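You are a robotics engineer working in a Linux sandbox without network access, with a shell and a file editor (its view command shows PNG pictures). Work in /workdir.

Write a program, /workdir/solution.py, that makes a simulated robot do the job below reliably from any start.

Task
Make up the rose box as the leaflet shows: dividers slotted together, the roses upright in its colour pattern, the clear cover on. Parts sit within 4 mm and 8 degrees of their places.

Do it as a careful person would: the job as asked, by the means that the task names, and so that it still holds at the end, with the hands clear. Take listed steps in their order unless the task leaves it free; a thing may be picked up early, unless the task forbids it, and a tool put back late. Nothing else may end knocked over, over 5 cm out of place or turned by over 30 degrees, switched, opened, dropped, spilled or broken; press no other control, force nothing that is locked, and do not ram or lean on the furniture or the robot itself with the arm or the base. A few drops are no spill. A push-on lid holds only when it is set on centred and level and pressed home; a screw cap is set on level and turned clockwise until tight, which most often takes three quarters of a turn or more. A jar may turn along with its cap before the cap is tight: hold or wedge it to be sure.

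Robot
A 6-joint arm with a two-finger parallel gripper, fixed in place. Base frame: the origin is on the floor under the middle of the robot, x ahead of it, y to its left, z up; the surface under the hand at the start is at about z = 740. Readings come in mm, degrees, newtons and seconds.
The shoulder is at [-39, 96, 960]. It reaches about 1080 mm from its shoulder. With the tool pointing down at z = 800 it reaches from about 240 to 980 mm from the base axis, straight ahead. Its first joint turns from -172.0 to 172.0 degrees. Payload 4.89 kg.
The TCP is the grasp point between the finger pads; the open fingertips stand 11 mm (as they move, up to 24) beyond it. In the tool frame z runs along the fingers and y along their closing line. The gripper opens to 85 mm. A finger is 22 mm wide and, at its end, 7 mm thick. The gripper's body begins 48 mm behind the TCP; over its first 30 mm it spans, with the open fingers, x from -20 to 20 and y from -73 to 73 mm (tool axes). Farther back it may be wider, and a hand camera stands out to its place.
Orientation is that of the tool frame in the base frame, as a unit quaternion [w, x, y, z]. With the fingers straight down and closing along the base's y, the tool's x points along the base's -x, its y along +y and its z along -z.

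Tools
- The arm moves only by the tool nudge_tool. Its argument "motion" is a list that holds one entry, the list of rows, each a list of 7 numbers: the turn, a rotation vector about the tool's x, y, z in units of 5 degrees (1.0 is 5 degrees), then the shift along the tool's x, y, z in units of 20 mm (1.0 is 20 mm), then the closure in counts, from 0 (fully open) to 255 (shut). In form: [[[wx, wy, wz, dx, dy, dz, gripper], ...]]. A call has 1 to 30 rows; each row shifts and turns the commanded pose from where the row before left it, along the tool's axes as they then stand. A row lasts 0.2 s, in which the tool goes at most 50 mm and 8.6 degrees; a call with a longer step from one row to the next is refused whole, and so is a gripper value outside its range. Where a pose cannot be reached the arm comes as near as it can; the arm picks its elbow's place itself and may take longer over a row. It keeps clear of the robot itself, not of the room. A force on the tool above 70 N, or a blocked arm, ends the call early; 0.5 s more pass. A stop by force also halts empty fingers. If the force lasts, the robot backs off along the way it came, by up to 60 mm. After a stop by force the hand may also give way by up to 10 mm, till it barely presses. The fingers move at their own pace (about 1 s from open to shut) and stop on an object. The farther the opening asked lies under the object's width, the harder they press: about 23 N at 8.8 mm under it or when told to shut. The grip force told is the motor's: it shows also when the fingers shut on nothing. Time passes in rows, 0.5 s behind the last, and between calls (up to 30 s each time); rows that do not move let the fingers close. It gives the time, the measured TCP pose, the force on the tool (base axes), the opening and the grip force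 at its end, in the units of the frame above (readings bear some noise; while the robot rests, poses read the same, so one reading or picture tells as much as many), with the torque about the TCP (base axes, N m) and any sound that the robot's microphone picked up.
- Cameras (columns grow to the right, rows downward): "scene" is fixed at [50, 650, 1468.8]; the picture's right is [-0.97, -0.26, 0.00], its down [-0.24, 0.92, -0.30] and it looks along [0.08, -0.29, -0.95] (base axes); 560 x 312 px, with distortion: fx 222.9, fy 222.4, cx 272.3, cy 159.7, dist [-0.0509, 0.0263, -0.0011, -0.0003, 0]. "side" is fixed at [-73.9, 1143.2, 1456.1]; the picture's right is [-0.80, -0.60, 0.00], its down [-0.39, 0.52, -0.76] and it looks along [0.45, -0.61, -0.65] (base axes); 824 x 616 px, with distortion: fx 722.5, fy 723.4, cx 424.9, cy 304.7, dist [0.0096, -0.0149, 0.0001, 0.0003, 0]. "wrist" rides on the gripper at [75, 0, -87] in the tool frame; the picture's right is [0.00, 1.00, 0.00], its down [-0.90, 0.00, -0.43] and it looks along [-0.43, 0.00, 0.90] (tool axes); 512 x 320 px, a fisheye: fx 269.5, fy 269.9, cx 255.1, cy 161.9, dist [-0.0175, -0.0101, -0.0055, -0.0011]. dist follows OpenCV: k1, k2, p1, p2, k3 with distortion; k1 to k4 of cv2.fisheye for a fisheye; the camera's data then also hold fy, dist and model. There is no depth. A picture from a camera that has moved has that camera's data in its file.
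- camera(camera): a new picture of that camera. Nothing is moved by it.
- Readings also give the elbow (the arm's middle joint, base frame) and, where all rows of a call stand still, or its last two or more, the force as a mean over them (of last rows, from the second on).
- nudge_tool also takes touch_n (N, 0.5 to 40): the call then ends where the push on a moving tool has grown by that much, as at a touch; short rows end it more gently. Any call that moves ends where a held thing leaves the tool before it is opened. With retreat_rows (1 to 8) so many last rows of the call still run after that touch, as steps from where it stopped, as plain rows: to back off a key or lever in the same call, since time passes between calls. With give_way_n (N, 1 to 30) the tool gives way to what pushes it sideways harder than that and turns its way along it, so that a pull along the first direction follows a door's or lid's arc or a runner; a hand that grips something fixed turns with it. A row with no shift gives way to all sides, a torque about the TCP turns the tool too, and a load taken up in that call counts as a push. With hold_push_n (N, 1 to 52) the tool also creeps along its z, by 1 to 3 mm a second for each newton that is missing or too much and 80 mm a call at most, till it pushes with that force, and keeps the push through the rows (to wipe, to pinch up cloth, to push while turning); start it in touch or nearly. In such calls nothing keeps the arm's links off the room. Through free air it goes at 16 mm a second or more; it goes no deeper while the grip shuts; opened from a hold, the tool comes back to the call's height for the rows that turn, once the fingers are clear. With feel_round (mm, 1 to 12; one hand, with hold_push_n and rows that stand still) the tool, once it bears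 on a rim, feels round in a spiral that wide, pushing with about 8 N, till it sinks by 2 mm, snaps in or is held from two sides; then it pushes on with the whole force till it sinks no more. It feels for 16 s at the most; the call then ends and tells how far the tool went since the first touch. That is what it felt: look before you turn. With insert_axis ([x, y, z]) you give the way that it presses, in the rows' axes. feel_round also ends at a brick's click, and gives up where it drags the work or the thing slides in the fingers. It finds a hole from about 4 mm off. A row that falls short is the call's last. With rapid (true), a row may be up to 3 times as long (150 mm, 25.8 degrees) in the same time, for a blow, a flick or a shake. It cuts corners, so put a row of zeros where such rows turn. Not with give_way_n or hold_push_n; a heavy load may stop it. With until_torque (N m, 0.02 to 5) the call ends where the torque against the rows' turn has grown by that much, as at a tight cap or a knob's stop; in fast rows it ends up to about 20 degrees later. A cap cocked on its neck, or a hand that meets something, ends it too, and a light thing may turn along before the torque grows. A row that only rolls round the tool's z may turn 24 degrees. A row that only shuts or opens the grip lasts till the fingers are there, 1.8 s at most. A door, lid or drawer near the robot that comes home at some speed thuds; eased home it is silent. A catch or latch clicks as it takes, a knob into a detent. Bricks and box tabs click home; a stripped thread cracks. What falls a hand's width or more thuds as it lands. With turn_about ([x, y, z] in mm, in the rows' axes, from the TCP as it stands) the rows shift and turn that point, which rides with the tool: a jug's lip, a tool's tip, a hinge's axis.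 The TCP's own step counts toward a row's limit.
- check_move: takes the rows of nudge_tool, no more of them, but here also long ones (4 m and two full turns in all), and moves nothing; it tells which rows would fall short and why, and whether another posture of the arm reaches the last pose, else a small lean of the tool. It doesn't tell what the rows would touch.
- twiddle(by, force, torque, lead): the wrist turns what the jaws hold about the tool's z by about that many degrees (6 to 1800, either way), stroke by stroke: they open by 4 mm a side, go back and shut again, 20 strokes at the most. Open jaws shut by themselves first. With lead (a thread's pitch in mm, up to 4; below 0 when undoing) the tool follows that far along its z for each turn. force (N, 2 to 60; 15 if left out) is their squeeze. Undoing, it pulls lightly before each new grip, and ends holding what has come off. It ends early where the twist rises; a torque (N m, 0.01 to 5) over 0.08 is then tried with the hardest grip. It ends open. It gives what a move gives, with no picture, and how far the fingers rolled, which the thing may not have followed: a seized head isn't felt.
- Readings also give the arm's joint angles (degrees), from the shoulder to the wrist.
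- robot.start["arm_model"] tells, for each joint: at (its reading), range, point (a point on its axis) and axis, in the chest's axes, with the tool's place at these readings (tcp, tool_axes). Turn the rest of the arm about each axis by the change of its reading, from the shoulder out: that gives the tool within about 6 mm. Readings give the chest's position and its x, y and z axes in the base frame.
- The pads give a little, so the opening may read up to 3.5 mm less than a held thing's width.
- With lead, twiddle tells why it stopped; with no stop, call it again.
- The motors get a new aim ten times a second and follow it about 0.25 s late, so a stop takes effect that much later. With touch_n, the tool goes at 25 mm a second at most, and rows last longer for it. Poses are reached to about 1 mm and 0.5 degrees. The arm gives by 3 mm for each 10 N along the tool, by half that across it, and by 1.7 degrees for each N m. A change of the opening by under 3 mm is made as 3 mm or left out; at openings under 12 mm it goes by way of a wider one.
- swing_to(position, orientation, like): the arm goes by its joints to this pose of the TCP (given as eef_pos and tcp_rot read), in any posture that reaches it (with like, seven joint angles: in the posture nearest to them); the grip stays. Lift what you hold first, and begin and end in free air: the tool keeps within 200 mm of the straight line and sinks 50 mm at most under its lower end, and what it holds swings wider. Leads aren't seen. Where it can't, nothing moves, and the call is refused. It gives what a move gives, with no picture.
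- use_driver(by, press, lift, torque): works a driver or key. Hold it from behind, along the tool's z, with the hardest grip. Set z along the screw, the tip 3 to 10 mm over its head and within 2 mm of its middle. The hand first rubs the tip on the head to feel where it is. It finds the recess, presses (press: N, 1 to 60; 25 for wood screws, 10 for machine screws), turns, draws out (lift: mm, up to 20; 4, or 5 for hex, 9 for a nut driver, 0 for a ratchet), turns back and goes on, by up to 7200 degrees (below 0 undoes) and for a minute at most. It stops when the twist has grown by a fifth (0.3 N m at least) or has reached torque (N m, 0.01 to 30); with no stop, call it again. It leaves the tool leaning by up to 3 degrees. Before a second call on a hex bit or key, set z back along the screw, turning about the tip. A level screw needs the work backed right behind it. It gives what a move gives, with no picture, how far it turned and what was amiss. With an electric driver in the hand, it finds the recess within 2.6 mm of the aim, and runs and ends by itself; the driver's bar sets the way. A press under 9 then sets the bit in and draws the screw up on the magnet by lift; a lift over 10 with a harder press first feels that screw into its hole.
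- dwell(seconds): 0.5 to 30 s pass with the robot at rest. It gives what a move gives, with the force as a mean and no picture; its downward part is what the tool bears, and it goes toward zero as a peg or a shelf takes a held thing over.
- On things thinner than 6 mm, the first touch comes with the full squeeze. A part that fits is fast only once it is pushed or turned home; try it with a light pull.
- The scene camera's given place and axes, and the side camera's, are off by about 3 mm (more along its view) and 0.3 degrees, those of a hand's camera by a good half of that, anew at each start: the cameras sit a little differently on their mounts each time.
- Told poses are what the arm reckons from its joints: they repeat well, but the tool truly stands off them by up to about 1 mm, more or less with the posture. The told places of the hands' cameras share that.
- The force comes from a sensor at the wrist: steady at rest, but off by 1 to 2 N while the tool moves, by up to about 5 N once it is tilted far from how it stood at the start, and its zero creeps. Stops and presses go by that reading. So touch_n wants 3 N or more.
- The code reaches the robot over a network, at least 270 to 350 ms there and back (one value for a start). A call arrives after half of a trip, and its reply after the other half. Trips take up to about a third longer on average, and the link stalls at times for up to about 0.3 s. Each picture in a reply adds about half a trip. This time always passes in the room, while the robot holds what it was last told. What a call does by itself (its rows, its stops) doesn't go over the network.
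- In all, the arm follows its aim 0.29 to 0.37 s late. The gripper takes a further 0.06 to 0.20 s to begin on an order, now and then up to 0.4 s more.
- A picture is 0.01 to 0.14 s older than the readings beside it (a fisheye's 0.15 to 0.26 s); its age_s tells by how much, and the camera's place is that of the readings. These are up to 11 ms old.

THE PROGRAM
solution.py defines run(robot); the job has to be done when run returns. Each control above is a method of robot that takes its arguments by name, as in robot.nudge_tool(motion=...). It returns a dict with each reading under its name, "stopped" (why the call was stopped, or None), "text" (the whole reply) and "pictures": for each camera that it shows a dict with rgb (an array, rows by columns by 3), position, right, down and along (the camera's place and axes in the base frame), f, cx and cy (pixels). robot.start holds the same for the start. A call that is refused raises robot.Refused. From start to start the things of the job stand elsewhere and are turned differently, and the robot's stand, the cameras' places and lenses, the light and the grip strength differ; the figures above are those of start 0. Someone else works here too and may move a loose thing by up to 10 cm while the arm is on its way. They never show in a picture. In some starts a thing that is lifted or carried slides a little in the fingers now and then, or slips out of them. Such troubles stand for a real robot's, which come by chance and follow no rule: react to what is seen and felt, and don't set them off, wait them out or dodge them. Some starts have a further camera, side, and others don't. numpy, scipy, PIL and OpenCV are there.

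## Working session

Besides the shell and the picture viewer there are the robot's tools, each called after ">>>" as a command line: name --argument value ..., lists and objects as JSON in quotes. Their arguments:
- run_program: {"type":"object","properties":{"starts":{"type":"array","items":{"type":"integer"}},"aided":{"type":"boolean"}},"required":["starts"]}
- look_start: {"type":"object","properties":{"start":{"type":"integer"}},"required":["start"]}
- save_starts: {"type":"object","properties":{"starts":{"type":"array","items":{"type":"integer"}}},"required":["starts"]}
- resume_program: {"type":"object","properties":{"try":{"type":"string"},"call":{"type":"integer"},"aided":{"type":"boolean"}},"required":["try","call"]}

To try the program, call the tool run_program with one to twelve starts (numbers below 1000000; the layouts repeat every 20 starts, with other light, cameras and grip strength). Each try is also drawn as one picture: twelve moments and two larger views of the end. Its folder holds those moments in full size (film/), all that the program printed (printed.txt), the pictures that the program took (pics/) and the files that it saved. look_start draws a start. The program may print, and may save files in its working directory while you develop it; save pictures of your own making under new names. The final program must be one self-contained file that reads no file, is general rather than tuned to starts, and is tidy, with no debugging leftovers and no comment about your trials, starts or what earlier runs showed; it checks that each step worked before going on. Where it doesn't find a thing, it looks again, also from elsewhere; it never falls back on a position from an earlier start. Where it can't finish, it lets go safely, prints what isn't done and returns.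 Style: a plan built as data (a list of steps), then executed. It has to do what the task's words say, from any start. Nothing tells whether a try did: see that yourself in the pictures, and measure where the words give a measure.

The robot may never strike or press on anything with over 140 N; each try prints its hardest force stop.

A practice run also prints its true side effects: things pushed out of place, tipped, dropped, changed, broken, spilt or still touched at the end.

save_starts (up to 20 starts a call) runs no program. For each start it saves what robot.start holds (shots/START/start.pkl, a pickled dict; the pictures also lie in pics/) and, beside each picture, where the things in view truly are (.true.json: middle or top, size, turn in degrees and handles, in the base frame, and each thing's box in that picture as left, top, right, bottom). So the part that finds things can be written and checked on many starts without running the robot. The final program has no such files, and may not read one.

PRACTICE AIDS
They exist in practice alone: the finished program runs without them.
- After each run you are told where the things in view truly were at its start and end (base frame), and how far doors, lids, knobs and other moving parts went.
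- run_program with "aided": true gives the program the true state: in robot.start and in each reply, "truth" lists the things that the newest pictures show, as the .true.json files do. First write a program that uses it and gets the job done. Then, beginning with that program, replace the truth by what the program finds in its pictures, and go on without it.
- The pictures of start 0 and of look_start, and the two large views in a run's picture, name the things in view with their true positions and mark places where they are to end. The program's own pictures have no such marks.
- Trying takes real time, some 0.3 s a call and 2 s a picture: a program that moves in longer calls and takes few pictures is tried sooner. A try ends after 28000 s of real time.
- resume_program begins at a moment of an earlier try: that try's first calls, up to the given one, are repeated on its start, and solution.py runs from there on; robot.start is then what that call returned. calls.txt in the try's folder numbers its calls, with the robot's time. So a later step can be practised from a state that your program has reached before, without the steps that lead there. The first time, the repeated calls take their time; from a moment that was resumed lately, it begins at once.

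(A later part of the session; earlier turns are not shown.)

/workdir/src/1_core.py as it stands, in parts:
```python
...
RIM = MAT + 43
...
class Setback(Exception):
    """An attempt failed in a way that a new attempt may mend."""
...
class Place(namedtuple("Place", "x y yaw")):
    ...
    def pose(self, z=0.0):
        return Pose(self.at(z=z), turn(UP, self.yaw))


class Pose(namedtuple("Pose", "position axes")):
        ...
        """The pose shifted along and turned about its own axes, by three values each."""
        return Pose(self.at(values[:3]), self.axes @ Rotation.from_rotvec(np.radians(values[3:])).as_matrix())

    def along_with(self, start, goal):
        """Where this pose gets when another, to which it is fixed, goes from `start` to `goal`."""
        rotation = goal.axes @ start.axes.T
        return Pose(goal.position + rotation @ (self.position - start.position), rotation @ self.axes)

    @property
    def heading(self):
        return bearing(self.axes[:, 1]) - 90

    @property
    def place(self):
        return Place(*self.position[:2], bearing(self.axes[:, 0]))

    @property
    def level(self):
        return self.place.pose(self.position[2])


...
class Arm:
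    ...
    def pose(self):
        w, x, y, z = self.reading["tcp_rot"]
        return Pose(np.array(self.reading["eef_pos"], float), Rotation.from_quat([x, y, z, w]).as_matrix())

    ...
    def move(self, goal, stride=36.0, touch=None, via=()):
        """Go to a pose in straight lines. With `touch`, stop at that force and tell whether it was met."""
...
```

```bash
cd /workdir && sed -n 1,360p src/3_job.py
```

```text
# ---------------------------------------------------------------- the job

DIVIDER_BITE, DIVIDER_LEAD = 15.0, 80.0     # the grip's depth, and its distance from the near end
ROSE_OPEN, ROSE_GRIP = 52.0, 40.0           # paper roses bear only a light squeeze
ROSE_OPENINGS = (41.0, ROSE_OPEN)
ROSE_BITES = ((5, 5), (4, 1), (1, 4), (1, 1), (1.5, -1.5))  # how far the tips pass the head's middle, at taking and at placing
NUDGES = (0, 0.9, -0.9, 1.8, -1.8, 0.4, -0.4, 2.7, -2.7)    # sideways tries at a slot

Held = namedtuple("Held", "origin opening check")


def rose_obstacle(head):
    return Obstacle(Place(*head[:2], 0), (0, 0), HEAD_RADIUS + 1, head[2] + 17)


def level_obstacle(z):
    return Obstacle(Place(0, 0, 0), (1e4, 1e4), 0, z)


def rose_pose(head, axes, bite):
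    """The pose that has a rose's head between the pads, `bite` short of the fingertips."""
    return Pose(head - axes[:, 2] * (tip_length(ROSE_GRIP) - bite), axes)


def divider_pose(place, length, top, lean=0.0):
    """The pose that has an upright divider between the pads."""
    axes = attitude(place.yaw, lean)
    tip = place.at(DIVIDER_LEAD - length / 2, 0, top - DIVIDER_BITE)
    return Pose(tip - axes[:, 2] * tip_length(DIVIDER_THICKNESS), axes)


class Job:
    """What is known of the work place, and the things that can be done there."""

    def __init__(self, robot):
        self.robot, self.arm = robot, Arm(robot, self.holds)
        self.mount, self.tint = np.zeros(6), 1.0
        self.bench = self.box = self.cover = None
        self.views, self.dividers, self.roses, self.stale = [], [], [], True
        self.filled = set()             # the cells that have their rose
        self.held = None                # the part in the hand
        self.rack_grasp = None          # the pose in which the latest divider was picked up
        self.cover_spot = None          # where the cover stood before it was lifted
        self.firmer = False             # whether the latest rose stayed behind when it was lifted

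    # ---- looking

    def look(self):
        picture = self.robot.camera(camera="wrist")["pictures"]["wrist"]
        return View(picture, self.mount, self.arm.pose, self.arm.width, self.tint)

    def look_from(self, pose, z=TRAVEL):
        if not self.held:
            self.arm.opening = WIDEST
        self.arm.travel(self.arm.within_reach(pose), z)
        return self.look()

    def look_down_on(self, point, z):
        """A view from straight above a point, or from as near to that as the arm gets."""
        outward = self.arm.outward(point)
        poses = [camera_pose(np.array([*point[:2], z]), outward + by) for by in (0, 60, 100, 140)]
        return self.look_from(next(filter(self.arm.reaches, poses), poses[-1]), z)

    def box_candidates(self):
        """Points at which the box may be, from ever further looks."""
        arm = self.arm
        if self.box:
            yield self.box.at()[:2]
        else:
            yield from spot_box([View(picture) for picture in self.robot.start["pictures"].values()], arm.base)[:3]
        ahead = arm.outward(arm.pose.position)
        for by in (0, 50, -50, 100, -100):
            heading = np.clip(ahead + by, -130, 130)
            view = self.look_from(Pose(arm.base * [1, 1, 0] + 380 * direction(heading) + (SURVEY + 50) * UP,
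                                       attitude(heading, 20)), SURVEY)
            scene = View(self.robot.camera(camera="scene")["pictures"]["scene"])
            yield from spot_box([view, scene], arm.base)[:2]

    def search_for_box(self):
        for point in self.box_candidates():
            pose = camera_pose(np.array([*point, SURVEY]), self.arm.outward(point))
            view = self.look_from(pose.moved(-110 * direction(pose.heading)), SURVEY)
            fit = fit_mount([view], search_box(view, point))
            if fit:
                return fit[0].facing(self.box.yaw if self.box else self.arm.easier(fit[0], fit[0].yaw + 90) + 90)
        raise Setback("the box isn't to be seen")

    def find_box(self):
        """Find the box, and use its rim to learn how the hand's camera sits on its mount."""
        box = self.search_for_box()
        views = [self.look_from(Pose(box.at(z=z), attitude(box.yaw - 90 + by)), z)
                 for by, z in ((-90, 900), (0, 900), (90, 900), (0, 850))]
        fit = fit_mount(views, box)
        if not fit:
            raise Setback("the box's rim doesn't show in all views")
        (self.box, self.mount), self.tint = fit, measure_tint(views)
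        self.bench = self.box
        note("box", self.box, "mount", self.mount)

    def measure_box(self, viewpoint, z):
        """Measure the box anew from the pose `viewpoint()`, and give that view."""
        for _ in range(4):
            view = self.look_from(viewpoint(), z)
            box = fit_box(view, self.box)
            note("  box", box)
            if box:
                self.box, shift = box, apart(box, self.box)
                if shift < 3:
                    return view
            elif self.held:
                break
            else:
                self.box = self.search_for_box()
        raise Setback("the box isn't where it was")

    def look_into_box(self, along=0.0, across=50.0):
        return self.measure_box(lambda: camera_pose(self.box.at(0.7 * along, across + 30, TRAVEL), self.box.yaw - 90),
                                TRAVEL - 20)

    def in_box(self, point, margin=0.0):
        return bool(np.all(np.abs(self.box.local(point)) < np.add(RIM_HALF, margin)))

    def on_bench(self, point):
        """Whether a point lies before the leaflet, which stands behind the box."""
        return self.bench.local(point)[1] > -175

    def loose_dividers(self, view):
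        return [blob for blob in spot_dividers(view) if self.on_bench(blob.place) and not self.in_box(blob.place, 20)
                and not (self.cover and apart(blob.place, self.cover) < 130)]

    def survey(self, wide=False):
        """Look over the work place along the box's long axis and note where the parts are."""
        if self.views:
            self.look_into_box()
        spots = [(along, 80) for along in (-330, -150, 30, 210, 390)]
        if wide:
            spots += [(570, 80), *((along, -50) for along in (540, 380, 220, 60, -100, -260, -420)), (-510, 80),
                      *((along, 190) for along in (-330, -150, 30, 210, 390))]
        self.views, self.dividers, self.roses, self.stale = [], [], [], False
        for spot in spots:
            point = self.bench.at(*spot, SURVEY)
            heading = self.arm.easier(point, self.bench.yaw)
            self.views.append(self.look_from(Pose(point + 15 * direction(heading), attitude(heading)), SURVEY))
        seen = [(apart(rose.head, view.position), rose) for view in self.views for rose in spot_roses(view)
                if self.on_bench(rose.head)]
        for _, rose in sorted(seen, key=lambda entry: entry[0]):
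            if all(apart(rose.head, other.head) > 32 for other in self.roses):
                self.roses.append(rose)
        self.cover = search_cover(self.views, self.box, 650)
        blobs = [blob for view in self.views for blob in self.loose_dividers(view)]
        for blob in sorted(blobs, key=lambda blob: 2 * blob.width - blob.length):
            if all(apart(blob.place, other) > 70 for other in self.dividers):
                self.dividers.append(blob.place)
        note("survey", self.dividers, self.cover, len(self.roses), [(r.colour[0], r.head[:2].round()) for r in self.roses])

    def searching(self, find):
        """The result of `find()`, with a new and then a wider survey as long as it gives none."""
        for wide in (False, True) if self.stale else (None, False, True):
            if wide is not None:
                self.survey(wide)
            found = find()
            if found:
                return found
        raise Setback("the part isn't to be seen")

    def obstacles(self, but=None):
        """All that stands on the table, but for the rose whose head is at `but`."""
        a, b = RIM_HALF
        things = [Obstacle(self.box, RIM_HALF, 0, FLOOR + DIVIDER_HEIGHT)]
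        things += [Obstacle(self.box.shifted(side * a, 0), (0, b), WALL + 2.5, RIM) for side in (-1, 1)]
        things += [Obstacle(self.box.shifted(0, side * b), (a, 0), WALL + 2.5, RIM) for side in (-1, 1)]
        heads = [rose.head for rose in self.roses] + [self.box.at(*cell, FLOOR + HEAD_HEIGHT) for cell in self.filled]
        things += [rose_obstacle(head) for head in heads if but is None or apart(head, but) > 28]
        if self.cover:
            things += [Obstacle(self.cover, COVER_HALF, 2, MAT + COVER_HEIGHT)]
        return things

    # ---- handling

    def take(self, pose, opening, grip, check):
        """Go down to a pose from just above it and shut to `grip`; `check()` tells whether the part is held."""
        if self.arm.move(pose, 5, touch=4):
            raise Setback("the fingers met something on the way down")
        self.held = Held(pose, opening, check)
        self.arm.shut(grip)

    def holds(self):
        return bool(self.held and self.held.check())

    def check_hold(self):
        if not self.holds():
            raise Setback("the part isn't in the fingers")

    def let_go(self):
        self.arm.set_opening(self.held.opening)
        self.held = None
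        self.arm.move(self.arm.within_reach(self.arm.aim.moved(40 * UP)), 14)

    def recover(self):
        """Put back what the hand still holds and get it clear."""
        arm, self.stale = self.arm, True
        for _ in range(3):
            try:
                if self.holds():
                    arm.rise(arm.aim.position[2] + 40, 10)
                    arm.travel(arm.within_reach(self.held.origin.moved(65 * UP)), COVER_TRAVEL, 25)
                    arm.move(self.held.origin, 4, touch=5)
                if self.held:
                    self.let_go()
                return arm.rise(TRAVEL)
            except Setback:
                continue

    # ---- the dividers

    def measure_divider(self, near, length):
        """The place of an upright divider of this length about `near`, seen along its plane, or None."""
        top = MAT + DIVIDER_HEIGHT
        for aside in (0, 40, -80, 0, 0):
            near = near.facing(self.arm.outward(near))
            view = self.look_from(camera_pose(near.at(-100, 0, TRAVEL + 10), near.yaw))
            blobs = self.loose_dividers(view)
            note("  blobs", blobs)
            if not blobs:
                return None
            fitting = [blob.place for blob in blobs if abs(blob.length - length) < 14 and blob.width < 22]
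            if not fitting:
                near = max(blobs, key=lambda blob: blob.length).place.shifted(0, aside)
                continue
            near = min(fitting, key=lambda place: apart(place, near)).facing(view.pose.heading)
            if abs(near.local(view.position)[1]) < 30 and abs(wrap(near.yaw - view.pose.heading)) < 4:
                line = fit_top_edge(view, near, top, (8 - length / 2, length / 2 - 30), 5)
                place = line and fit_near_end(view, line, length, top, 8)
                if place and abs(place.local(view.position)[1]) < 8:
                    self.dividers = [place] + [other for other in self.dividers if apart(other, place) > 30]
                    return place
                near = place or near
        return None

    def find_divider(self, length):
        return next(filter(None, (self.measure_divider(near, length) for near in self.dividers)), None)

    def slot_divider(self, length, along, across):
        """See to it that a divider stands in its slot, down on the floor of the box."""
        def slot():
            place = self.box.shifted(along, across, 0 if length == LONG else 90)
            return place.facing(self.arm.outward(place))

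        top = FLOOR + DIVIDER_HEIGHT
        if not fit_top_edge(self.look_into_box(along, across), slot(), top, (-60, 60), 4):
            self.move_divider(self.searching(lambda: self.find_divider(length)), length, slot)
        proud = self.press_home(slot(), top)
        if proud > 2.5:
            self.take_divider(divider_pose(slot(), length, top + proud))
            self.held = self.held._replace(origin=self.rack_grasp)
        if abs(proud) > 2.5:
            raise Setback("the divider isn't down in its slot")

    def take_divider(self, grasp):
        arm = self.arm
        arm.opening = 16
        arm.travel(grasp.moved(30 * UP), TRAVEL - 20)
        self.take(grasp, 16, 0, lambda: 1.2 < arm.width < 5)
        self.check_hold()

    def move_divider(self, place, length, slot):
        """Take the divider at `place`, measure it in the hand and slot it in at `slot()`."""
        arm, top = self.arm, MAT + DIVIDER_HEIGHT
        note("divider", place)
        lean = next((lean for lean in (0, 8, 16)
                     if arm.reaches(*(divider_pose(where, length, top + 60, lean) for where in (place, slot())))), 24)
        self.take_divider(divider_pose(place, length, top, lean))
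        grasp = self.rack_grasp = arm.pose
        arm.move(arm.aim.moved(35 * UP), 10)
        view = self.measure_box(lambda: grasp.along_with(place.pose(top), slot().shifted(-12).pose(top + 70)), TRAVEL - 20)
        self.check_hold()
        carried = place.pose(top).along_with(grasp, view.pose)
        held, top = carried.place, carried.position[2]
        line = fit_top_edge(view, held, top, (4 - length / 2, DIVIDER_LEAD - 22 - length / 2), 3)
        measured = line and fit_near_end(view, line, length, top, 7)
        note("  held", held, measured)
        if not measured:
            raise Setback("the divider has shifted in the hand")
        measured = measured.shifted(-length / 2, 0, (held.yaw - measured.yaw) / 2).shifted(length / 2)
        self.insert(view.pose.along_with(measured.pose(top), slot().pose(FLOOR + DIVIDER_HEIGHT)), slot(), length)
        box = fit_box(self.look(), self.box, walls=2)
        note("  seated in", box)
        if not box:
            raise Setback("the box isn't where it was")
        self.let_go()

    def insert(self, seat, slot, length):
        """Dip the near end into the box and slide it up to its wall, then feel each end into its slot."""
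        arm, corner, side = self.arm, slot.at(-length / 2, 0, FLOOR), direction(slot.yaw + 90)
        mouth = FLOOR + SLOT_DEPTH[length]

        def pose(z, rise=0.0, near=0.0, far=0.0, gap=0.0):
            """The near end's foot at height `z`, the far end `rise` higher, each so far to the side."""
            tilted = seat.turned(-side, np.degrees(rise / length), corner)
            swung = tilted.turned(UP, np.degrees((far - near) / length), corner)
            return swung.moved(gap * direction(slot.yaw) + near * side + (z - FLOOR) * UP)

        arm.move(pose(RIM + 6, 12, gap=1.5), 20)
        if arm.move(pose(RIM - 6, 12, gap=1.5), 3, touch=4):
            raise Setback("the divider met the rim")
        arm.move(pose(RIM - 6, 12, gap=-0.8), 1.2, touch=6)
        for near in NUDGES:
            arm.move(pose(RIM - 6, 0, near, near, -0.4), 3, touch=5)
            if not arm.move(pose(mouth - 7, 10, near, near, 0.2), 3, touch=3.5) and abs(arm.force[2]) < 4:
                break
        else:
            raise Setback("the divider's near end doesn't find its slot")
        for far in np.add(near, NUDGES):
            if far != near:
                arm.move(pose(mouth - 7, 12, near, far, 0.2), 4)
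            arm.move(pose(FLOOR - 2, 0, near, far), 3, touch=5)
            note("  insert", near, far, arm.pose.position - seat.position, arm.force)
            if arm.pose.position[2] < seat.position[2] + 5:
                return
        raise Setback("the divider's far end doesn't find its slot")

    def press_home(self, place, top):
        """Press with the shut fingertips, and give how far above `top` they meet the part."""
        arm = self.arm
        for lean in (0, 8, 16, 24):
            axes = attitude(place.yaw, lean)
            pose = Pose(place.at(z=top + 11 * np.sin(np.radians(lean))) - tip_length(0) * axes[:, 2], axes)
            if arm.reaches(pose):
                break
        arm.opening = 0
        arm.travel(arm.within_reach(pose.moved(32 * UP)), arm.aim.position[2])
        arm.move(pose.moved(-5 * UP), 5, touch=6)
        proud = arm.pose.position[2] - pose.position[2]
        note("  pressed", proud)
        arm.move(arm.aim.moved(30 * UP), 15)
        return proud

    # ---- the roses

    def rose_grip(self, head, lean, bite, obstacles):
        """The reachable pose at an upright rose that leaves the fingers the most room, or None."""
        arm, best = self.arm, (-np.inf, None)
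        for by in range(0, 360, 15):
            pose = rose_pose(head, attitude(self.box.yaw + by, lean), bite)
            if arm.reaches(pose, pose.moved(45 * UP)):
                room = clearances(pose, ROSE_OPENINGS, obstacles)
                merit = np.minimum(room, 9).sum() - abs(wrap(pose.heading - arm.outward(head))) / 150
                if room.min() > 1.5 and merit > best[0]:
                    best = merit, pose
        return best[1]

    def measure_rose(self, guess):
        """Measure a rose from above and from aside; None if none of its colour is there."""
        for _ in range(3):
            above = self.look_down_on(guess.head, TRAVEL - 25)
            seen = spot_roses(above)
            self.roses = [rose for rose in self.roses if apart(rose.head, guess.head) > 30
                          and all(apart(rose.head, other.head) > 30 for other in seen)]
```

```bash
cd /workdir && sed -n 360,700p src/3_job.py
```

```text
                          and all(apart(rose.head, other.head) > 30 for other in seen)]
            self.roses += [rose for rose in seen if self.on_bench(rose.head) and not self.in_filled_cell(rose.head)]
            like = [rose for rose in self.roses if rose.colour == guess.colour
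                    and any(rose is other for other in seen) and apart(rose.head, guess.head) < 120]
            if not like:
                return None
            rose = min(like, key=lambda rose: apart(rose.head, guess.head))
            if apart(rose.head, guess.head) < 20:
                aside = self.look_from(above.pose.moved(-60 * direction(above.pose.heading)), TRAVEL - 25)
                second = fit_head(aside, rose.colour, rose.head)
                if second is not None:
                    head, miss = cross_sights([above, aside], [rose.head, second])
                    note("  rose", rose.colour, rose.head, head, miss)
                    if miss < 2 and TABLE + 12 < head[2] < RIM + 50:
                        return Rose(rose.colour, head, fit_axis([above, aside], head))
            guess = rose
        return None

    def in_filled_cell(self, point):
        return any(apart(point, self.box.at(*cell)) < 20 for cell in self.filled)

    def find_rose(self, colour):
        """A loose rose of this colour; one that has fallen into the box goes first."""
        tried = []
        while True:
            guesses = [rose for rose in self.roses if rose.colour == colour and not self.in_filled_cell(rose.head)
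                       and all(apart(rose.head, point) > 20 for point in tried)]
            if not guesses:
                return None
            guess = min(guesses, key=lambda rose: apart(rose.head, self.box))
            tried.append(guess.head)
            rose = self.measure_rose(guess)
            if rose:
                return rose

    def take_rose(self, rose, pose):
        arm, in_hand = self.arm, (rose.head - pose.position) @ pose.axes

        def check():
            view = self.look()
            return heart(view, is_petal(view, rose.colour), view.pose.at(in_hand)) > 0.8

        arm.opening = ROSE_OPEN
        arm.travel(pose.moved(38 * UP), TRAVEL - 25)
        self.take(pose, ROSE_OPEN - 2, ROSE_GRIP - 2 * self.firmer, check)
        self.roses = [other for other in self.roses if apart(other.head, rose.head) > 28]
        self.firmer = True
        arm.move(arm.within_reach(arm.aim.moved(45 * UP)), 15)
        self.check_hold()
        self.firmer = False

    def put_rose(self, colour, pose, head):
        """Set the held rose down, which the given pose brings with its head to `head`."""
        arm = self.arm
        arm.travel(pose.moved(62 * UP), TRAVEL - 20)
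        self.check_hold()
        arm.move(pose.moved(12 * UP), 5, touch=3.5) or arm.move(pose.moved(-0.5 * UP), 3, touch=3.5)
        note("  put", arm.pose.position - pose.position, arm.width)
        if arm.pose.position[2] > pose.position[2] + 14:
            raise Setback("the rose met something on the way down")
        self.let_go()
        self.roses.append(Rose(colour, head, UP))

    def free_spot(self):
        """A bare point of the mat, well away from everything, at which the arm moves freely."""
        grid = Grid(self.box, 600, 5.0)
        points = grid.at(MAT)
        bare = np.max([view.sample(is_mat(view) * view.clear, points) for view in self.views], 0) > 0.5
        room = cv2.distanceTransform(cv2.morphologyEx(np.uint8(bare), cv2.MORPH_CLOSE, np.ones((3, 3))), cv2.DIST_L2, 3) * grid.cell
        apart_from = np.min([obstacle.distance(points) for obstacle in self.obstacles()], 0)
        radius = np.linalg.norm(grid.xy - self.arm.base[:2], axis=-1)
        merit = np.minimum(np.minimum(room * 2, apart_from), 90) - 0.3 * np.maximum(np.abs(radius - 620) - 100, 0)
        spot = points.reshape(-1, 3)[np.where(room > 30, merit, -1e3).argmax()]
        note("  spot", spot, merit.max())
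        return spot

    def stand_up(self, rose):
        """Stand a fallen rose on a free spot; one that is hard to get at is first laid down there."""
        arm, azimuth = self.arm, bearing(rose.axis)
        spot, tilt = self.free_spot(), np.degrees(np.arccos(rose.axis[2]))
        others = self.obstacles(rose.head)
        ground = [level_obstacle(max(rose.head[2] - HEAD_HEIGHT, TABLE if rose.head[2] < MAT + 17 else MAT))]

        def usable(pose, obstacles):
            return (arm.reaches(pose, pose.moved(45 * UP)) and pose.axes[2, 2] < -0.6
                    and clearances(pose, ROSE_OPENINGS, obstacles).min() > 2)

        grasps = [rose_pose(rose.head, attitude(azimuth + by + flip, lean), 8)
                  for by in (0, 15, -15, 30, -30, 50, -50) for flip in (180, 0) for lean in range(-45, 46, 5)]
        grasps = [pose for pose in grasps if usable(pose, others + ground)]
        note("  stand up", azimuth, tilt, len(grasps))
        for end_tilt, height in ((0, HEAD_HEIGHT), (LYING_TILT, HEAD_RADIUS + 0.5)):
            head = spot + height * UP
            spins = range(0, 360, 20) if end_tilt == 0 else [arm.outward(spot) + 180 + by - azimuth for by in (0, 30, -30)]
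            ways = [(grasp, grasp.turned(direction(azimuth - 90), tilt - end_tilt, rose.head)
                     .turned(UP, spin, rose.head).moved(head - rose.head)) for grasp in grasps for spin in spins]
            ways.sort(key=lambda way: max(way[0].axes[2, 2], way[1].axes[2, 2]) + abs(way[1].axes[2, 1])
                      + abs(arm.posture(way[1])[1]) / 2000)
            for grasp, goal in ways:
                if usable(goal, others + [level_obstacle(MAT)]):
                    self.take_rose(rose, grasp)
                    arm.rise(TRAVEL)
                    self.put_rose(rose.colour, goal, head)
                    return
        raise Setback("the fallen rose can't be got at")

    def set_rose(self, colour, along, across):
        """See to it that a rose of this colour stands in the middle of a cell."""
        cell = (along, across)
        self.filled.discard(cell)
        for _ in range(8):
            view = self.look_into_box(*cell)
            middle = self.box.at(*cell, FLOOR + HEAD_HEIGHT)
            rose = fit_in_cell(view, middle)
            note("  in cell", cell, rose and (rose.colour, self.box.local(rose.head) - cell))
            if rose and rose.colour == colour and apart(rose.head, middle) < 2.7:
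                self.roses = [other for other in self.roses if apart(other.head, middle) > 28]
                return self.filled.add(cell)
            rose = (self.measure_rose(rose) or rose) if rose else self.searching(lambda: self.find_rose(colour))
            if rose.axis[2] < 0.97 or rose.colour != colour:
                self.stand_up(rose)
            else:
                self.move_rose(rose, cell)
        raise Setback("the rose doesn't get into its place")

    def move_rose(self, rose, cell):
        def target():
            return self.box.at(*cell, FLOOR + HEAD_HEIGHT)

        rest = min((TABLE, FLOOR if self.in_box(rose.head) else MAT), key=lambda z: abs(z + HEAD_HEIGHT - rose.head[2]))
        head = np.array([*rose.head[:2], np.clip(rest + HEAD_HEIGHT, rose.head[2] - 3, rose.head[2] + 3)])
        for lean, bites in [(lean, bites) for lean in (0, 8, 16, 24, 32) for bites in ROSE_BITES]:
            source, goal = (self.rose_grip(point, lean, bite, self.obstacles(head))
                            for point, bite in zip((head, target()), bites))
            if source and goal:
                break
        else:
            raise Setback("there is no way to grip the rose")
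        note("  grip", lean, bites, source.heading, goal.heading)
        self.take_rose(rose._replace(head=head), source)
        box = self.box
        view = self.look_from(goal.moved(65 * UP), TRAVEL - 20)
        seen = fit_box(view, box, walls=2)
        note("  hover", seen and (apart(seen, box), seen.yaw - box.yaw))
        if not seen or apart(seen, box) > 1.5:
            self.check_hold()
            self.look_into_box(cell[0])
        self.put_rose(rose.colour, goal.along_with(box.pose(), self.box.pose()), target())

    # ---- the cover

    def find_cover(self):
        """The pose of the cover's top, seen from two sides, or None."""
        guess = self.cover
        if not guess:
            return None
        outward = self.arm.outward(guess)
        views = [self.look_from(camera_pose(guess.at(z=SURVEY - 20) - 70 * direction(outward + by), outward + by), SURVEY - 20)
                 for by in (90, -90)]
        self.cover = search_cover(views, guess, 270)
        rough = self.cover and match_cover(views, self.cover.pose(MAT + COVER_HEIGHT + 8))
        cover = rough and fit_cover(views, rough)
        note("cover", self.cover, cover and (cover.place, cover.position[2], np.degrees(cover.axes[:2, 2])))
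        if not cover or apart(cover.position, guess) > 50:
            return None
        self.cover = cover.place
        return cover

    def cover_grasp(self, cover, across=False, lean=0, back=0.0, skew=0.0):
        """A pose at the bow, which is gripped across its width or else over its length."""
        place = cover.place
        heading = self.arm.easier(place, place.yaw + (90 if across else 0))
        axes = attitude(heading - skew * np.sign(wrap(heading - self.arm.outward(place))), lean)
        tip = tip_length(BOW if across else KNOT)
        position = cover.position - back * direction(heading) - axes[:, 2] * (tip - 8)
        position[2] = cover.position[2] + 3.5 + tip * np.cos(np.radians(lean)) + 11 * np.sin(np.radians(lean))
        return Pose(position, axes).along_with(cover.level, cover)

    def cover_way(self, *covers):
        """The most upright way to grip the cover that the arm can keep at and above all these poses."""
        ways = sorted(((across, lean) for lean in range(0, 46, 5) for across in (False, True)),
                      key=lambda way: way[1] + 25 * way[0])
        return next((way for way in ways
                     if self.arm.reaches(*(self.cover_grasp(cover.moved(30 * UP), *way) for cover in covers))), None)

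    def take_cover(self, cover, way):
        arm, width, pose = self.arm, BOW if way[0] else KNOT, self.cover_grasp(cover, *way)
        arm.opening = opening = min(width + 30, WIDEST)
        arm.travel(pose.moved(30 * UP), max(TRAVEL, cover.position[2] + 70))
        self.take(pose, opening, 0, lambda: abs(arm.width - width) < 8)
        self.check_hold()

    def gap_to_box(self, cover):
        rim = np.array([point for band in rim_lines(self.box) for point in np.linspace(band.start, band.end, 12)])
        return Obstacle(cover, COVER_HALF, 0, 1e4).distance(rim).min()

    def uncover_box(self):
        """Take the cover off again where it has dropped onto the box."""
        if not self.cover_spot:
            return
        cover = self.searching(self.find_cover)
        if self.gap_to_box(cover.place) < 2:
            way = self.cover_way(cover, self.cover_spot)
            if not way:
                raise Setback("the cover is out of reach")
            self.take_cover(cover, way)
            goal = self.cover_grasp(self.cover_spot, *way)
            self.arm.rise(COVER_TRAVEL, 8)
            self.arm.travel(self.arm.within_reach(goal.moved(25 * UP)), COVER_TRAVEL, 25)
            self.check_hold()
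            self.arm.move(goal.moved(-4 * UP), 4, touch=5)
            self.let_go()
            self.cover = self.cover_spot.place

    def put_cover_on(self):
        """Put the cover on, and see that it sits down on the box."""
        for _ in range(5):
            cover = self.searching(self.find_cover)
            way = self.cover_way(cover, self.box.pose(RIM + COVER_HEIGHT))
            note("  way", way)
            if way:
                break
            self.draw_cover_near(cover)
        else:
            raise Setback("the cover doesn't come within reach")
        self.cover_spot = self.cover_spot or cover
        self.move_cover(cover, way)
        cover = self.searching(self.find_cover)
        if apart(cover.position, self.box) > 10 or abs(cover.position[2] - FLOOR - COVER_HEIGHT) > 3:
            raise Setback("the cover doesn't sit on the box")

    def move_cover(self, cover, way):
        """Take the cover by its bow, measure it in the hand and feel it down over the box."""
        arm, (across, lean) = self.arm, way
        self.take_cover(cover, way)
        grasp = arm.pose
        arm.move(arm.within_reach(arm.aim.moved(25 * UP)), 8)
        above = self.cover_grasp(self.box.pose(COVER_TRAVEL - 30), *way)
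        back = ((16 if across else 45) + 2.2 * lean) * (lean < 30)
        view = self.look_from(above.moved(-back * direction(above.heading)), above.position[2])
        self.check_hold()
        box = fit_box(view, self.box, walls=2)
        held = fit_cover([view], cover.along_with(grasp, view.pose))
        note("  held", box, self.box, held and held.position - cover.along_with(grasp, view.pose).position)
        if not box:
            raise Setback("the box isn't where it was")
        if not held:
            raise Setback("the cover has shifted in the hand")
        self.box = box
        seat = view.pose.along_with(held, box.facing(held.place.yaw).pose(FLOOR + COVER_HEIGHT))
        arm.move(seat.moved((held.position[2] - FLOOR - COVER_HEIGHT) * UP), 15)
        for radius, angle in [(0, 0)] + [(radius, angle) for radius in (2, 4) for angle in (0, 180, 90, 270, 45, 225, 135, 315)]:
            aside = seat.moved(radius * direction(box.yaw + angle))
            arm.move(aside.moved((RIM - FLOOR + 6) * UP), 5, touch=6)
            arm.move(aside.moved(-3 * UP), 3, touch=7)
            note("  lowered", radius, angle, arm.pose.position - seat.position, arm.force)
            if arm.pose.position[2] < seat.position[2] + 8:
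                self.let_go()
                self.cover = box
                return
        raise Setback("the cover doesn't go down over the box")

    def draw_cover_near(self, cover):
        """Take the near end of the bow of a far cover and set the cover down a little nearer."""
        arm, place = self.arm, cover.place
        ways = [(across, lean, 0 if across else 24, skew)
                for skew in (0, 8, 16, 24) for lean in (35, 45) for across in (False, True)]
        way = next((way for way in ways if arm.reaches(self.cover_grasp(cover.moved(15 * UP), *way))), None)
        note("  draw near", way)
        if not way:
            raise Setback("the cover is out of reach")
        self.take_cover(cover, way)
        outward = arm.outward(place)
        spin = np.clip(wrap(outward - arm.aim.heading), -25, 25)
        goals = [Place(*(place.at() - 70 * direction(outward + by))[:2], place.yaw + part * spin)
                 for by in (0, 20, -20, 40, -40) for part in (1, 0)]
        goal = max(goals, key=lambda goal: min(self.gap_to_box(goal), 30))
        arm.move(arm.aim.along_with(place.pose(), goal.pose(2)), 6, touch=20)
        self.let_go()
        self.cover = goal

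    def withdraw(self):
        self.recover()
        self.arm.rise(SURVEY)


# ---------------------------------------------------------------- the plan

Step = namedtuple("Step", "stage name action arguments", defaults=[()])
HALF = PITCH / 2
DIVIDERS = [("long", LONG, 0, -HALF), ("long", LONG, 0, HALF),
            ("short", SHORT, 0, 0), ("short", SHORT, -PITCH, 0), ("short", SHORT, PITCH, 0)]
ROSES = [("white", -HALF, 0), ("white", HALF, 0),
         ("pink", -HALF, -PITCH), ("pink", -3 * HALF, 0), ("pink", HALF, -PITCH),
         ("pink", -HALF, PITCH), ("pink", 3 * HALF, 0), ("pink", HALF, PITCH),
         ("red", -3 * HALF, -PITCH), ("red", -3 * HALF, PITCH), ("red", 3 * HALF, -PITCH), ("red", 3 * HALF, PITCH)]
PLAN = [
    Step("start", "find the box", Job.find_box),
    Step("start", "find the parts", Job.survey),
    *(Step("dividers", f"slot in a {name} divider", Job.slot_divider, slot) for name, *slot in DIVIDERS),
    *(Step("roses", f"set a {rose[0]} rose", Job.set_rose, rose) for rose in ROSES),
    Step("cover", "keep the box open", Job.uncover_box),
    *(Step("cover", f"check a {rose[0]} rose", Job.set_rose, rose) for rose in ROSES),
    Step("cover", "put the cover on", Job.put_cover_on),
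]
ATTEMPTS = 5


def carry_out(job, plan):
    """Work through the plan, and go over a stage again after a setback. Gives the steps that are left."""
    index, setbacks, stages = 0, Counter(), [step.stage for step in plan]
    while index < len(plan):
        step = plan[index]
        try:
            note("STEP", step.name, step.arguments)
            step.action(job, *step.arguments)
            index += 1
        except Setback as setback:
            note("SETBACK", setback)
            print(f"{step.name}: {setback}"[:120])
            job.recover()
            setbacks[index] += 1
            if setbacks[index] == ATTEMPTS:
                break
            index = stages.index(step.stage)
    return plan[index:]


def run(robot):
    job = Job(robot)
    left = carry_out(job, PLAN)
    job.withdraw()
    if left:
        print("Not done:", "; ".join(step.name for step in left)[:100])
```

```bash
cd /workdir && cat src/4_exp.py src/8_inject.py src/9_dev.py plates.py build.sh exp.sh show.sh lab.py; cat t38.py; nproc
```

```text
INJECT={'divider':(0.4,2,24,1)}; SEED=1
def run(robot):
    job=Job(robot); arm=job.arm
    for step in PLAN[:7]:
        try:
            note('STEP',step.name,step.arguments)
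            if step is PLAN[6]: INJECT['divider']=(1,2,24,1)
            step.action(job,*step.arguments)
        except Setback as e:
            note('SETBACK',e); job.recover(); break
    job.survey()
    for along in (300,150,0):
        for by,across in ((0,-50),(90,60),(-90,-130),(180,-50)):
            p=job.box.at(along,across,905)
            h=job.box.yaw-90 if by==90 else job.box.yaw+90 if by==-90 else job.box.yaw+by
            if by in (0,180): p=p-80*direction(h)
            pose=camera_pose(p,h)
            if arm.reaches(pose):
                try: job.look_from(pose)
                except Setback: pass


# dev only: fault injection
import zlib as _z
_INJ={'left':None,'rng':None,'count':Counter()}
_take0,_send0,_init0=Job.take,Arm._send,Job.__init__
def _kind(grip,opening): return 'rose' if grip else 'divider' if opening<=16 else 'cover'
def _take(self,pose,opening,grip,check,*a,**k):
    _INJ['left']=None
    _take0(self,pose,opening,grip,check,*a,**k)
    import inspect
    names=[f.function for f in inspect.stack()[:5]]
    kind=next((k for k,f in (('rose','move_rose'),('divider','move_divider'),('cover','move_cover')) if f in names),None)
    if kind in INJECT:
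        p,lo,hi,most=INJECT[kind]
        if _INJ['rng'].random()<p and _INJ['count'][kind]<most:
            _INJ['left']=int(_INJ['rng'].integers(lo,hi)); _INJ['kind']=kind
def _send(self,rows,**limits):
    left=_INJ['left']
    if left is not None and not _JOB[0].held: left=_INJ['left']=None
    if left is None or not any(abs(x)>1e-9 for r in rows for x in r[:6]): return _send0(self,rows,**limits)
    if left>=len(rows):
        _INJ['left']-=len(rows); return _send0(self,rows,**limits)
    _INJ['left']=None; _INJ['count'][_INJ['kind']]+=1
    wide=min(self.width+(12 if _INJ['kind']!='divider' else 10),85)
    new=[*rows[:left],*[[*r[:6],wide] for r in rows[left:left+3]]]
    new+=[[0]*6+[wide]]*4
    note('INJECT',_INJ['kind'],left,len(rows))
    _send0(self,new,**limits)
    self.aim=self.pose
    _send0(self,[[0]*6+[self.opening]])
    self.reading=dict(self.reading,stopped='stopped in row 1: the held thing left the tool; injected'); self.aim=self.pose
    return self.reading['stopped']
def _init1(self,robot):
    _init0(self,robot)
    _INJ['rng']=np.random.default_rng(_z.crc32(str((robot.start['eef_pos'],robot.start['joint angles'] if 'joint angles' in robot.start else 0,[np.asarray(p['rgb']).sum() for p in robot.start.get('pictures',{}).values()],SEED)).encode()))
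Job.take,Arm._send,Job.__init__=_take,_send,_init1


import json as _json, traceback as _tb
np.set_printoptions(suppress=True,precision=2,linewidth=220)
_F=open('dev.txt','w')
def note(*a):
    def f(x):
        if isinstance(x,Place): return 'P(%.1f,%.1f,%.2f)'%tuple(x)
        if isinstance(x,(float,np.floating)): return '%.2f'%x
        if isinstance(x,(list,tuple)): return '('+' '.join(f(y) for y in x)+')'
        return str(x)
    print(*[f(x) for x in a],file=_F,flush=True)
class _Log:
    def __init__(s,r): s._r=r; s.start=r.start; s.Refused=r.Refused; s.n=0; s.last=r.start; s.f=open('log.jsonl','w'); s.truth=r.start.get('truth')
    def __getattr__(s,name):
        def call(**kw):
            r=getattr(s._r,name)(**kw); s.n+=1
            if 'truth' in r: s.truth=r['truth']
            if 'eef_pos' in r:
                s.last=r
                extra={k:v for k,v in kw.items() if k!='motion'}
                note('   #%d'%s.n,'t',r['t'],str(r['eef_pos']),'F',str(r['contact_force']),'M',str(r['moment']),'w',r['gripper_width'],r['finger_force'],extra or '',(r['stopped'] or '')[:120], str([l for l in r['text'].split('\n') if 'sound' in l or 'short' in l or 'felt' in l] or ''))
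            if name=='camera':
                p=r['pictures'][kw['camera']]
                s.f.write(_json.dumps({'n':s.n,'cam':kw['camera'],'pos':[float(x) for x in p['position']],'eef':s.last['eef_pos'],'rot':s.last['tcp_rot'],'w':s.last['gripper_width'],'truth':r.get('truth'),'mount':[float(x) for x in _JOB[0].mount] if _JOB else [0]*6})+'\n'); s.f.flush()
                note('   #%d'%s.n,'picture',kw['camera'])
            return r
        return call
_JOB=[]
_init=Job.__init__
def _i(self,*a,**k): _init(self,*a,**k); _JOB[:]=[self]
Job.__init__=_i
_run=run
def run(robot):
    try: _run(_Log(robot))
    except Exception:
        note(_tb.format_exc()); raise
Plate = namedtuple("Plate", "pose length")      # the pose's x runs along a divider, its z to the top edge


def plate_block(length):
    return tuple((-size / 2, size / 2) for size in (length, DIVIDER_THICKNESS, DIVIDER_HEIGHT))


def wall_blocks():
    (a, b), height = np.add(RIM_HALF, WALL / 2), (FLOOR, RIM)
    return ([((-a, a), sorted((s * b, s * (b - WALL))), height) for s in (-1, 1)]
            + [(sorted((s * a, s * (a - WALL))), (-b, b), height) for s in (-1, 1)])


def board_votes(view, box):
    """1 where a picture shows a divider's board, -1 where it shows the ground, 0 where a board may be hidden."""
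    r, g, b = channels(view, 0.5)
    tan = (r > 1.08 * b) & (r > g) & (r < 1.36 * g) & (b > 0.48 * g) & (g > 20)
    ground = (r < 1.08 * g) & ~tan & ~is_cup(view) & (view.outline(box.pose(), *wall_blocks()) == 0)
    halo = (r < 0.6 * cv2.dilate(r, np.ones((5, 5)))) & (cv2.dilate(np.uint8(ground), np.ones((5, 5))) > 0)
    on_table = view.outline(box.pose(MAT), ((-600, 600), (-175, 215), (0, 0)))
    return (on_table * (tan & ~halo) - (ground | tan & halo)) * view.clear


def spot_plates(views, box, centre, count=5):
    """The dividers in the views, however they lie: each in turn is fitted to the board that is left unexplained."""
    votes, generator, plates = [board_votes(view, box) for view in views], np.random.default_rng(0), []
    low, high, cell = np.array([-320, -165, TABLE]), np.array([330, 170, RIM + 60]), 3.0
    points = centre.pose().at(np.moveaxis(np.mgrid[tuple(slice(a, b, cell) for a, b in zip(low, high))], 0, -1))
    pixels = [view.project(points).astype(np.float32) for view in views]
    for _ in range(count):
        found = np.array([sample(cv2.dilate(vote, np.ones((3, 3))), at) for vote, at in zip(votes, pixels)])
        against, backing = np.sum(found < -0.7, 0), np.sum(found > 0.3, 0)
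        worth = np.where(against > 0, -1.0 * np.minimum(against, 3), np.minimum(backing, 5))
        hull = points[worth >= 3]
        if len(hull) < 100:
            break
        fits = []
        blurs = [blurred(np.where(vote < 0, NEG * vote, vote), 0.7) for vote in votes]
        for length in (LONG, SHORT):
            a, b = (hull[generator.integers(len(hull), size=200000)] for _ in range(2))
            keep = (np.linalg.norm(a - b, axis=1) > 60) & (np.linalg.norm(a - b, axis=1) < length)
            a, b = a[keep][:40000], b[keep][:40000]
            along = (b - a) / np.linalg.norm(b - a, axis=1)[:, None]
            normal = np.cross(along, generator.normal(size=a.shape))
            normal /= np.linalg.norm(normal, axis=1)[:, None]
            axes = np.stack([along, normal, np.cross(along, normal)], -1)
            middles = (a + b) / 2
            probes = np.array([[x, 0, z] for x in np.linspace(-0.47, 0.47, 12) * length for z in (-13, 0, 13)])
            local = (middles[:, None] + np.einsum("nij,pj->npi", axes, probes) - centre.pose().position) @ centre.pose().axes
            index = np.clip(np.round((local - low) / cell).astype(int), 0, np.array(worth.shape) - 1)
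            score = worth[tuple(np.moveaxis(index, -1, 0))].sum(1)
            for best in np.argsort(-score)[:3]:
                pose, total, share = match_shape(views, blurs, patches(plate_block(length), 9), Pose(middles[best], axes[best]), [8, 2, 3, 15, 2, 1.5])
                fits.append((total, share, Plate(pose, length)))
        total, share, plate = max(fits, key=lambda fit: fit[0])
        note("   plate", len(hull), *["%d/%.2f"%f[:2] for f in fits])
        if share < 0.4:
            break
        plates.append(plate)
        votes = [np.where(cv2.dilate(view.outline(plate.pose, plate_block(plate.length)), np.ones((3, 3))) > 0, np.minimum(vote, 0), vote)
                 for view, vote in zip(views, votes)]
    return plates
NEG=3
cat src/1_core.py src/2_see.py src/3_job.py src/9_dev.py > solution.py && python3 -m py_compile solution.py
cat src/1_core.py src/2_see.py src/3_job.py src/4_exp.py src/8_inject.py src/9_dev.py > solution.py && python3 -m py_compile solution.py
# usage: show.sh run  -> condensed log
grep -v "^   #" runs/$1/dev.txt | grep -v "blobs\|^  box" | cut -c1-${2:-150}
import json, glob, pickle, numpy as np, cv2, sys
from PIL import Image
np.set_printoptions(suppress=True,precision=2,linewidth=220)
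def note(*a): print(*a)
exec(open('src/1_core.py').read()); exec(open('src/2_see.py').read())
def loadpic(f):
    d=json.load(open(f[:-4]+'.json')); d['rgb']=np.array(Image.open(f).convert('RGB')); return d
def views(run,mount=np.zeros(6)):
    fs=sorted(glob.glob(f'runs/{run}/pics/*_wrist.png'))
    fs=[f for f in fs if not f.endswith('000_wrist.png')]
    L=[json.loads(l) for l in open(f'runs/{run}/log.jsonl')]
    L=[l for l in L if l['cam']=='wrist']
    out=[]
    for f,l in zip(fs[-len(L):],L):
        w,x,y,z=l['rot']
        v=View(loadpic(f),np.array(l.get('mount',mount),float),Pose(np.array(l['eef']),Rotation.from_quat([x,y,z,w]).as_matrix()),l['w']); v.file=f; v.log=l
        out.append(v)
    t=measure_tint(out[:5])
    for v in out: v.rgb=np.float32(v.rgb/t); v.tint=t
    return out
def truth(s):
    T={}
    for f in glob.glob(f'shots/{s}/**/*.true.json',recursive=True):
        d=json.load(open(f))
        for t in (d if isinstance(d,list) else d.get('things',[])): T[t['name']]=t
    return T
def save(ims,out,cols=2,scale=1):
    ims=[np.clip(i,0,255).astype(np.uint8) for i in ims]
    ims=[np.dstack([i]*3) if i.ndim==2 else i for i in ims]
    h=max(i.shape[0] for i in ims); w=max(i.shape[1] for i in ims)
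    W=np.zeros((h*((len(ims)+cols-1)//cols),w*cols,3),np.uint8)
    for k,i in enumerate(ims): W[(k//cols)*h:(k//cols)*h+i.shape[0],(k%cols)*w:(k%cols)*w+i.shape[1]]=i
    Image.fromarray(W).resize((int(W.shape[1]*scale),int(W.shape[0]*scale)),Image.LANCZOS).save(out)
MOUNTS={0:[0.05,1.24,1.49,.2,-.17,-.03],6:[1.14,-.12,.29,.2,.15,.03],9:[.33,1.94,2.45,.1,-.18,-.02],15:[.53,-1.12,.91,.15,-.15,-.01],16:[1.38,-.38,-1.82,.03,-.34,-.02]}
from lab import *
import sys,time,re
exec(open('plates.py').read())
if '-q' in sys.argv:
    def note(*a): pass
for r in [a for a in sys.argv[1:] if a[0]!='-']:
    vs=views(r); txt=open(f'runs/{r}/dev.txt').read()
    box=Place(*map(float,re.findall(r'box P\((.*?)\)',txt)[-1].split(',')))
    k=int(re.findall(r'#(\d+) picture wrist\nsurvey',txt)[-1])
    use=[v for v in vs if v.log['n']>k]
    T=[t for t in vs[-1].log['truth'] if 'divider' in t['name']]
    t0=time.time()
    P=spot_plates(use,box,box.shifted(150,0))
    print(r,len(use),'views %.0fs'%(time.time()-t0),len(P))
    for p in P:
        t=min(T,key=lambda t:np.linalg.norm(p.pose.position-t['centre']))
        err=p.pose.position-t['centre']; tilt=np.degrees(np.arccos(abs(p.pose.axes[2,2])))
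        bad=np.linalg.norm(err)>2.5 or abs(tilt-t['tilt'])>4 or (t['name'][0]=='l')!=(p.length==LONG)
        if bad or t['tilt']>2 or '-q' not in sys.argv: print('  ',p.length,t['name'][:5],'err',err,'tilt %.0f/%d'%(tilt,t['tilt']),'BAD' if bad else '')
2
```

```bash
cd /workdir && python3 - <<'E'
s=open('src/3_job.py').read()
s=s.replace('''        arm.move(pose(RIM + 6, 12, gap=1.5), 20)
        if arm.move(pose(RIM - 6, 12, gap=1.5), 3, touch=4):
            raise Setback("the divider met the rim")
        arm.move(pose(RIM - 6, 12, gap=-0.8), 1.2, touch=6)
''','''        arm.move(pose(RIM + 6, 20, gap=5), 20)
        free = arm.moment
        if arm.move(pose(RIM - 6, 20, gap=5), 3, touch=4) or abs((arm.moment - free) @ side) > 0.14:
            raise Setback("the divider met the rim")
        arm.move(pose(RIM - 6, 14, gap=-0.8), 1.5, touch=6)
''')
open('src/3_job.py','w').write(s)
s=open('src/1_core.py').read()
s=s.replace('''    @property
    def width(self):
''','''    @property
    def moment(self):
        return np.array(self.reading["moment"], float)

    @property
    def width(self):
''')
open('src/1_core.py','w').write(s)
E
sh build.sh; grep -h -B6 "insert" runs/022_start103/dev.txt | cut -c1-170 | head -16
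```

```text
   #34 t 64.90 [453.8, 389.7, 845.6] F [-0.3, -0.2, 0.5] M [0.02, -0.04, 0.01] w 2.70 39.00   
   #35 t 66.90 [454.5, 389.0, 833.2] F [-0.1, 0.1, 0.4] M [-0.02, -0.01, 0.0] w 2.70 38.90 {'touch_n': 4}  
   #36 t 68.30 [453.6, 387.2, 833.2] F [-0.3, 0.6, 0.2] M [-0.05, -0.03, 0.0] w 2.70 38.50 {'touch_n': 6}  
   #37 t 69.70 [454.0, 388.8, 829.5] F [0.0, 0.2, -0.1] M [-0.04, 0.01, 0.01] w 2.70 38.70 {'touch_n': 5}  
   #38 t 71.30 [454.0, 388.4, 821.7] F [-0.3, 0.0, 0.3] M [-0.01, -0.02, 0.02] w 2.70 38.40 {'touch_n': 3.5}  
   #39 t 74.20 [454.3, 389.9, 797.2] F [0.0, 0.3, 0.6] M [-0.04, 0.0, 0.02] w 2.70 38.70 {'touch_n': 5} stopped in row 9: the force on the tool changed by as much as was 
  insert 0 0.00 [ 0.3  -0.12  0.05] [0.  0.3 0.6]
```

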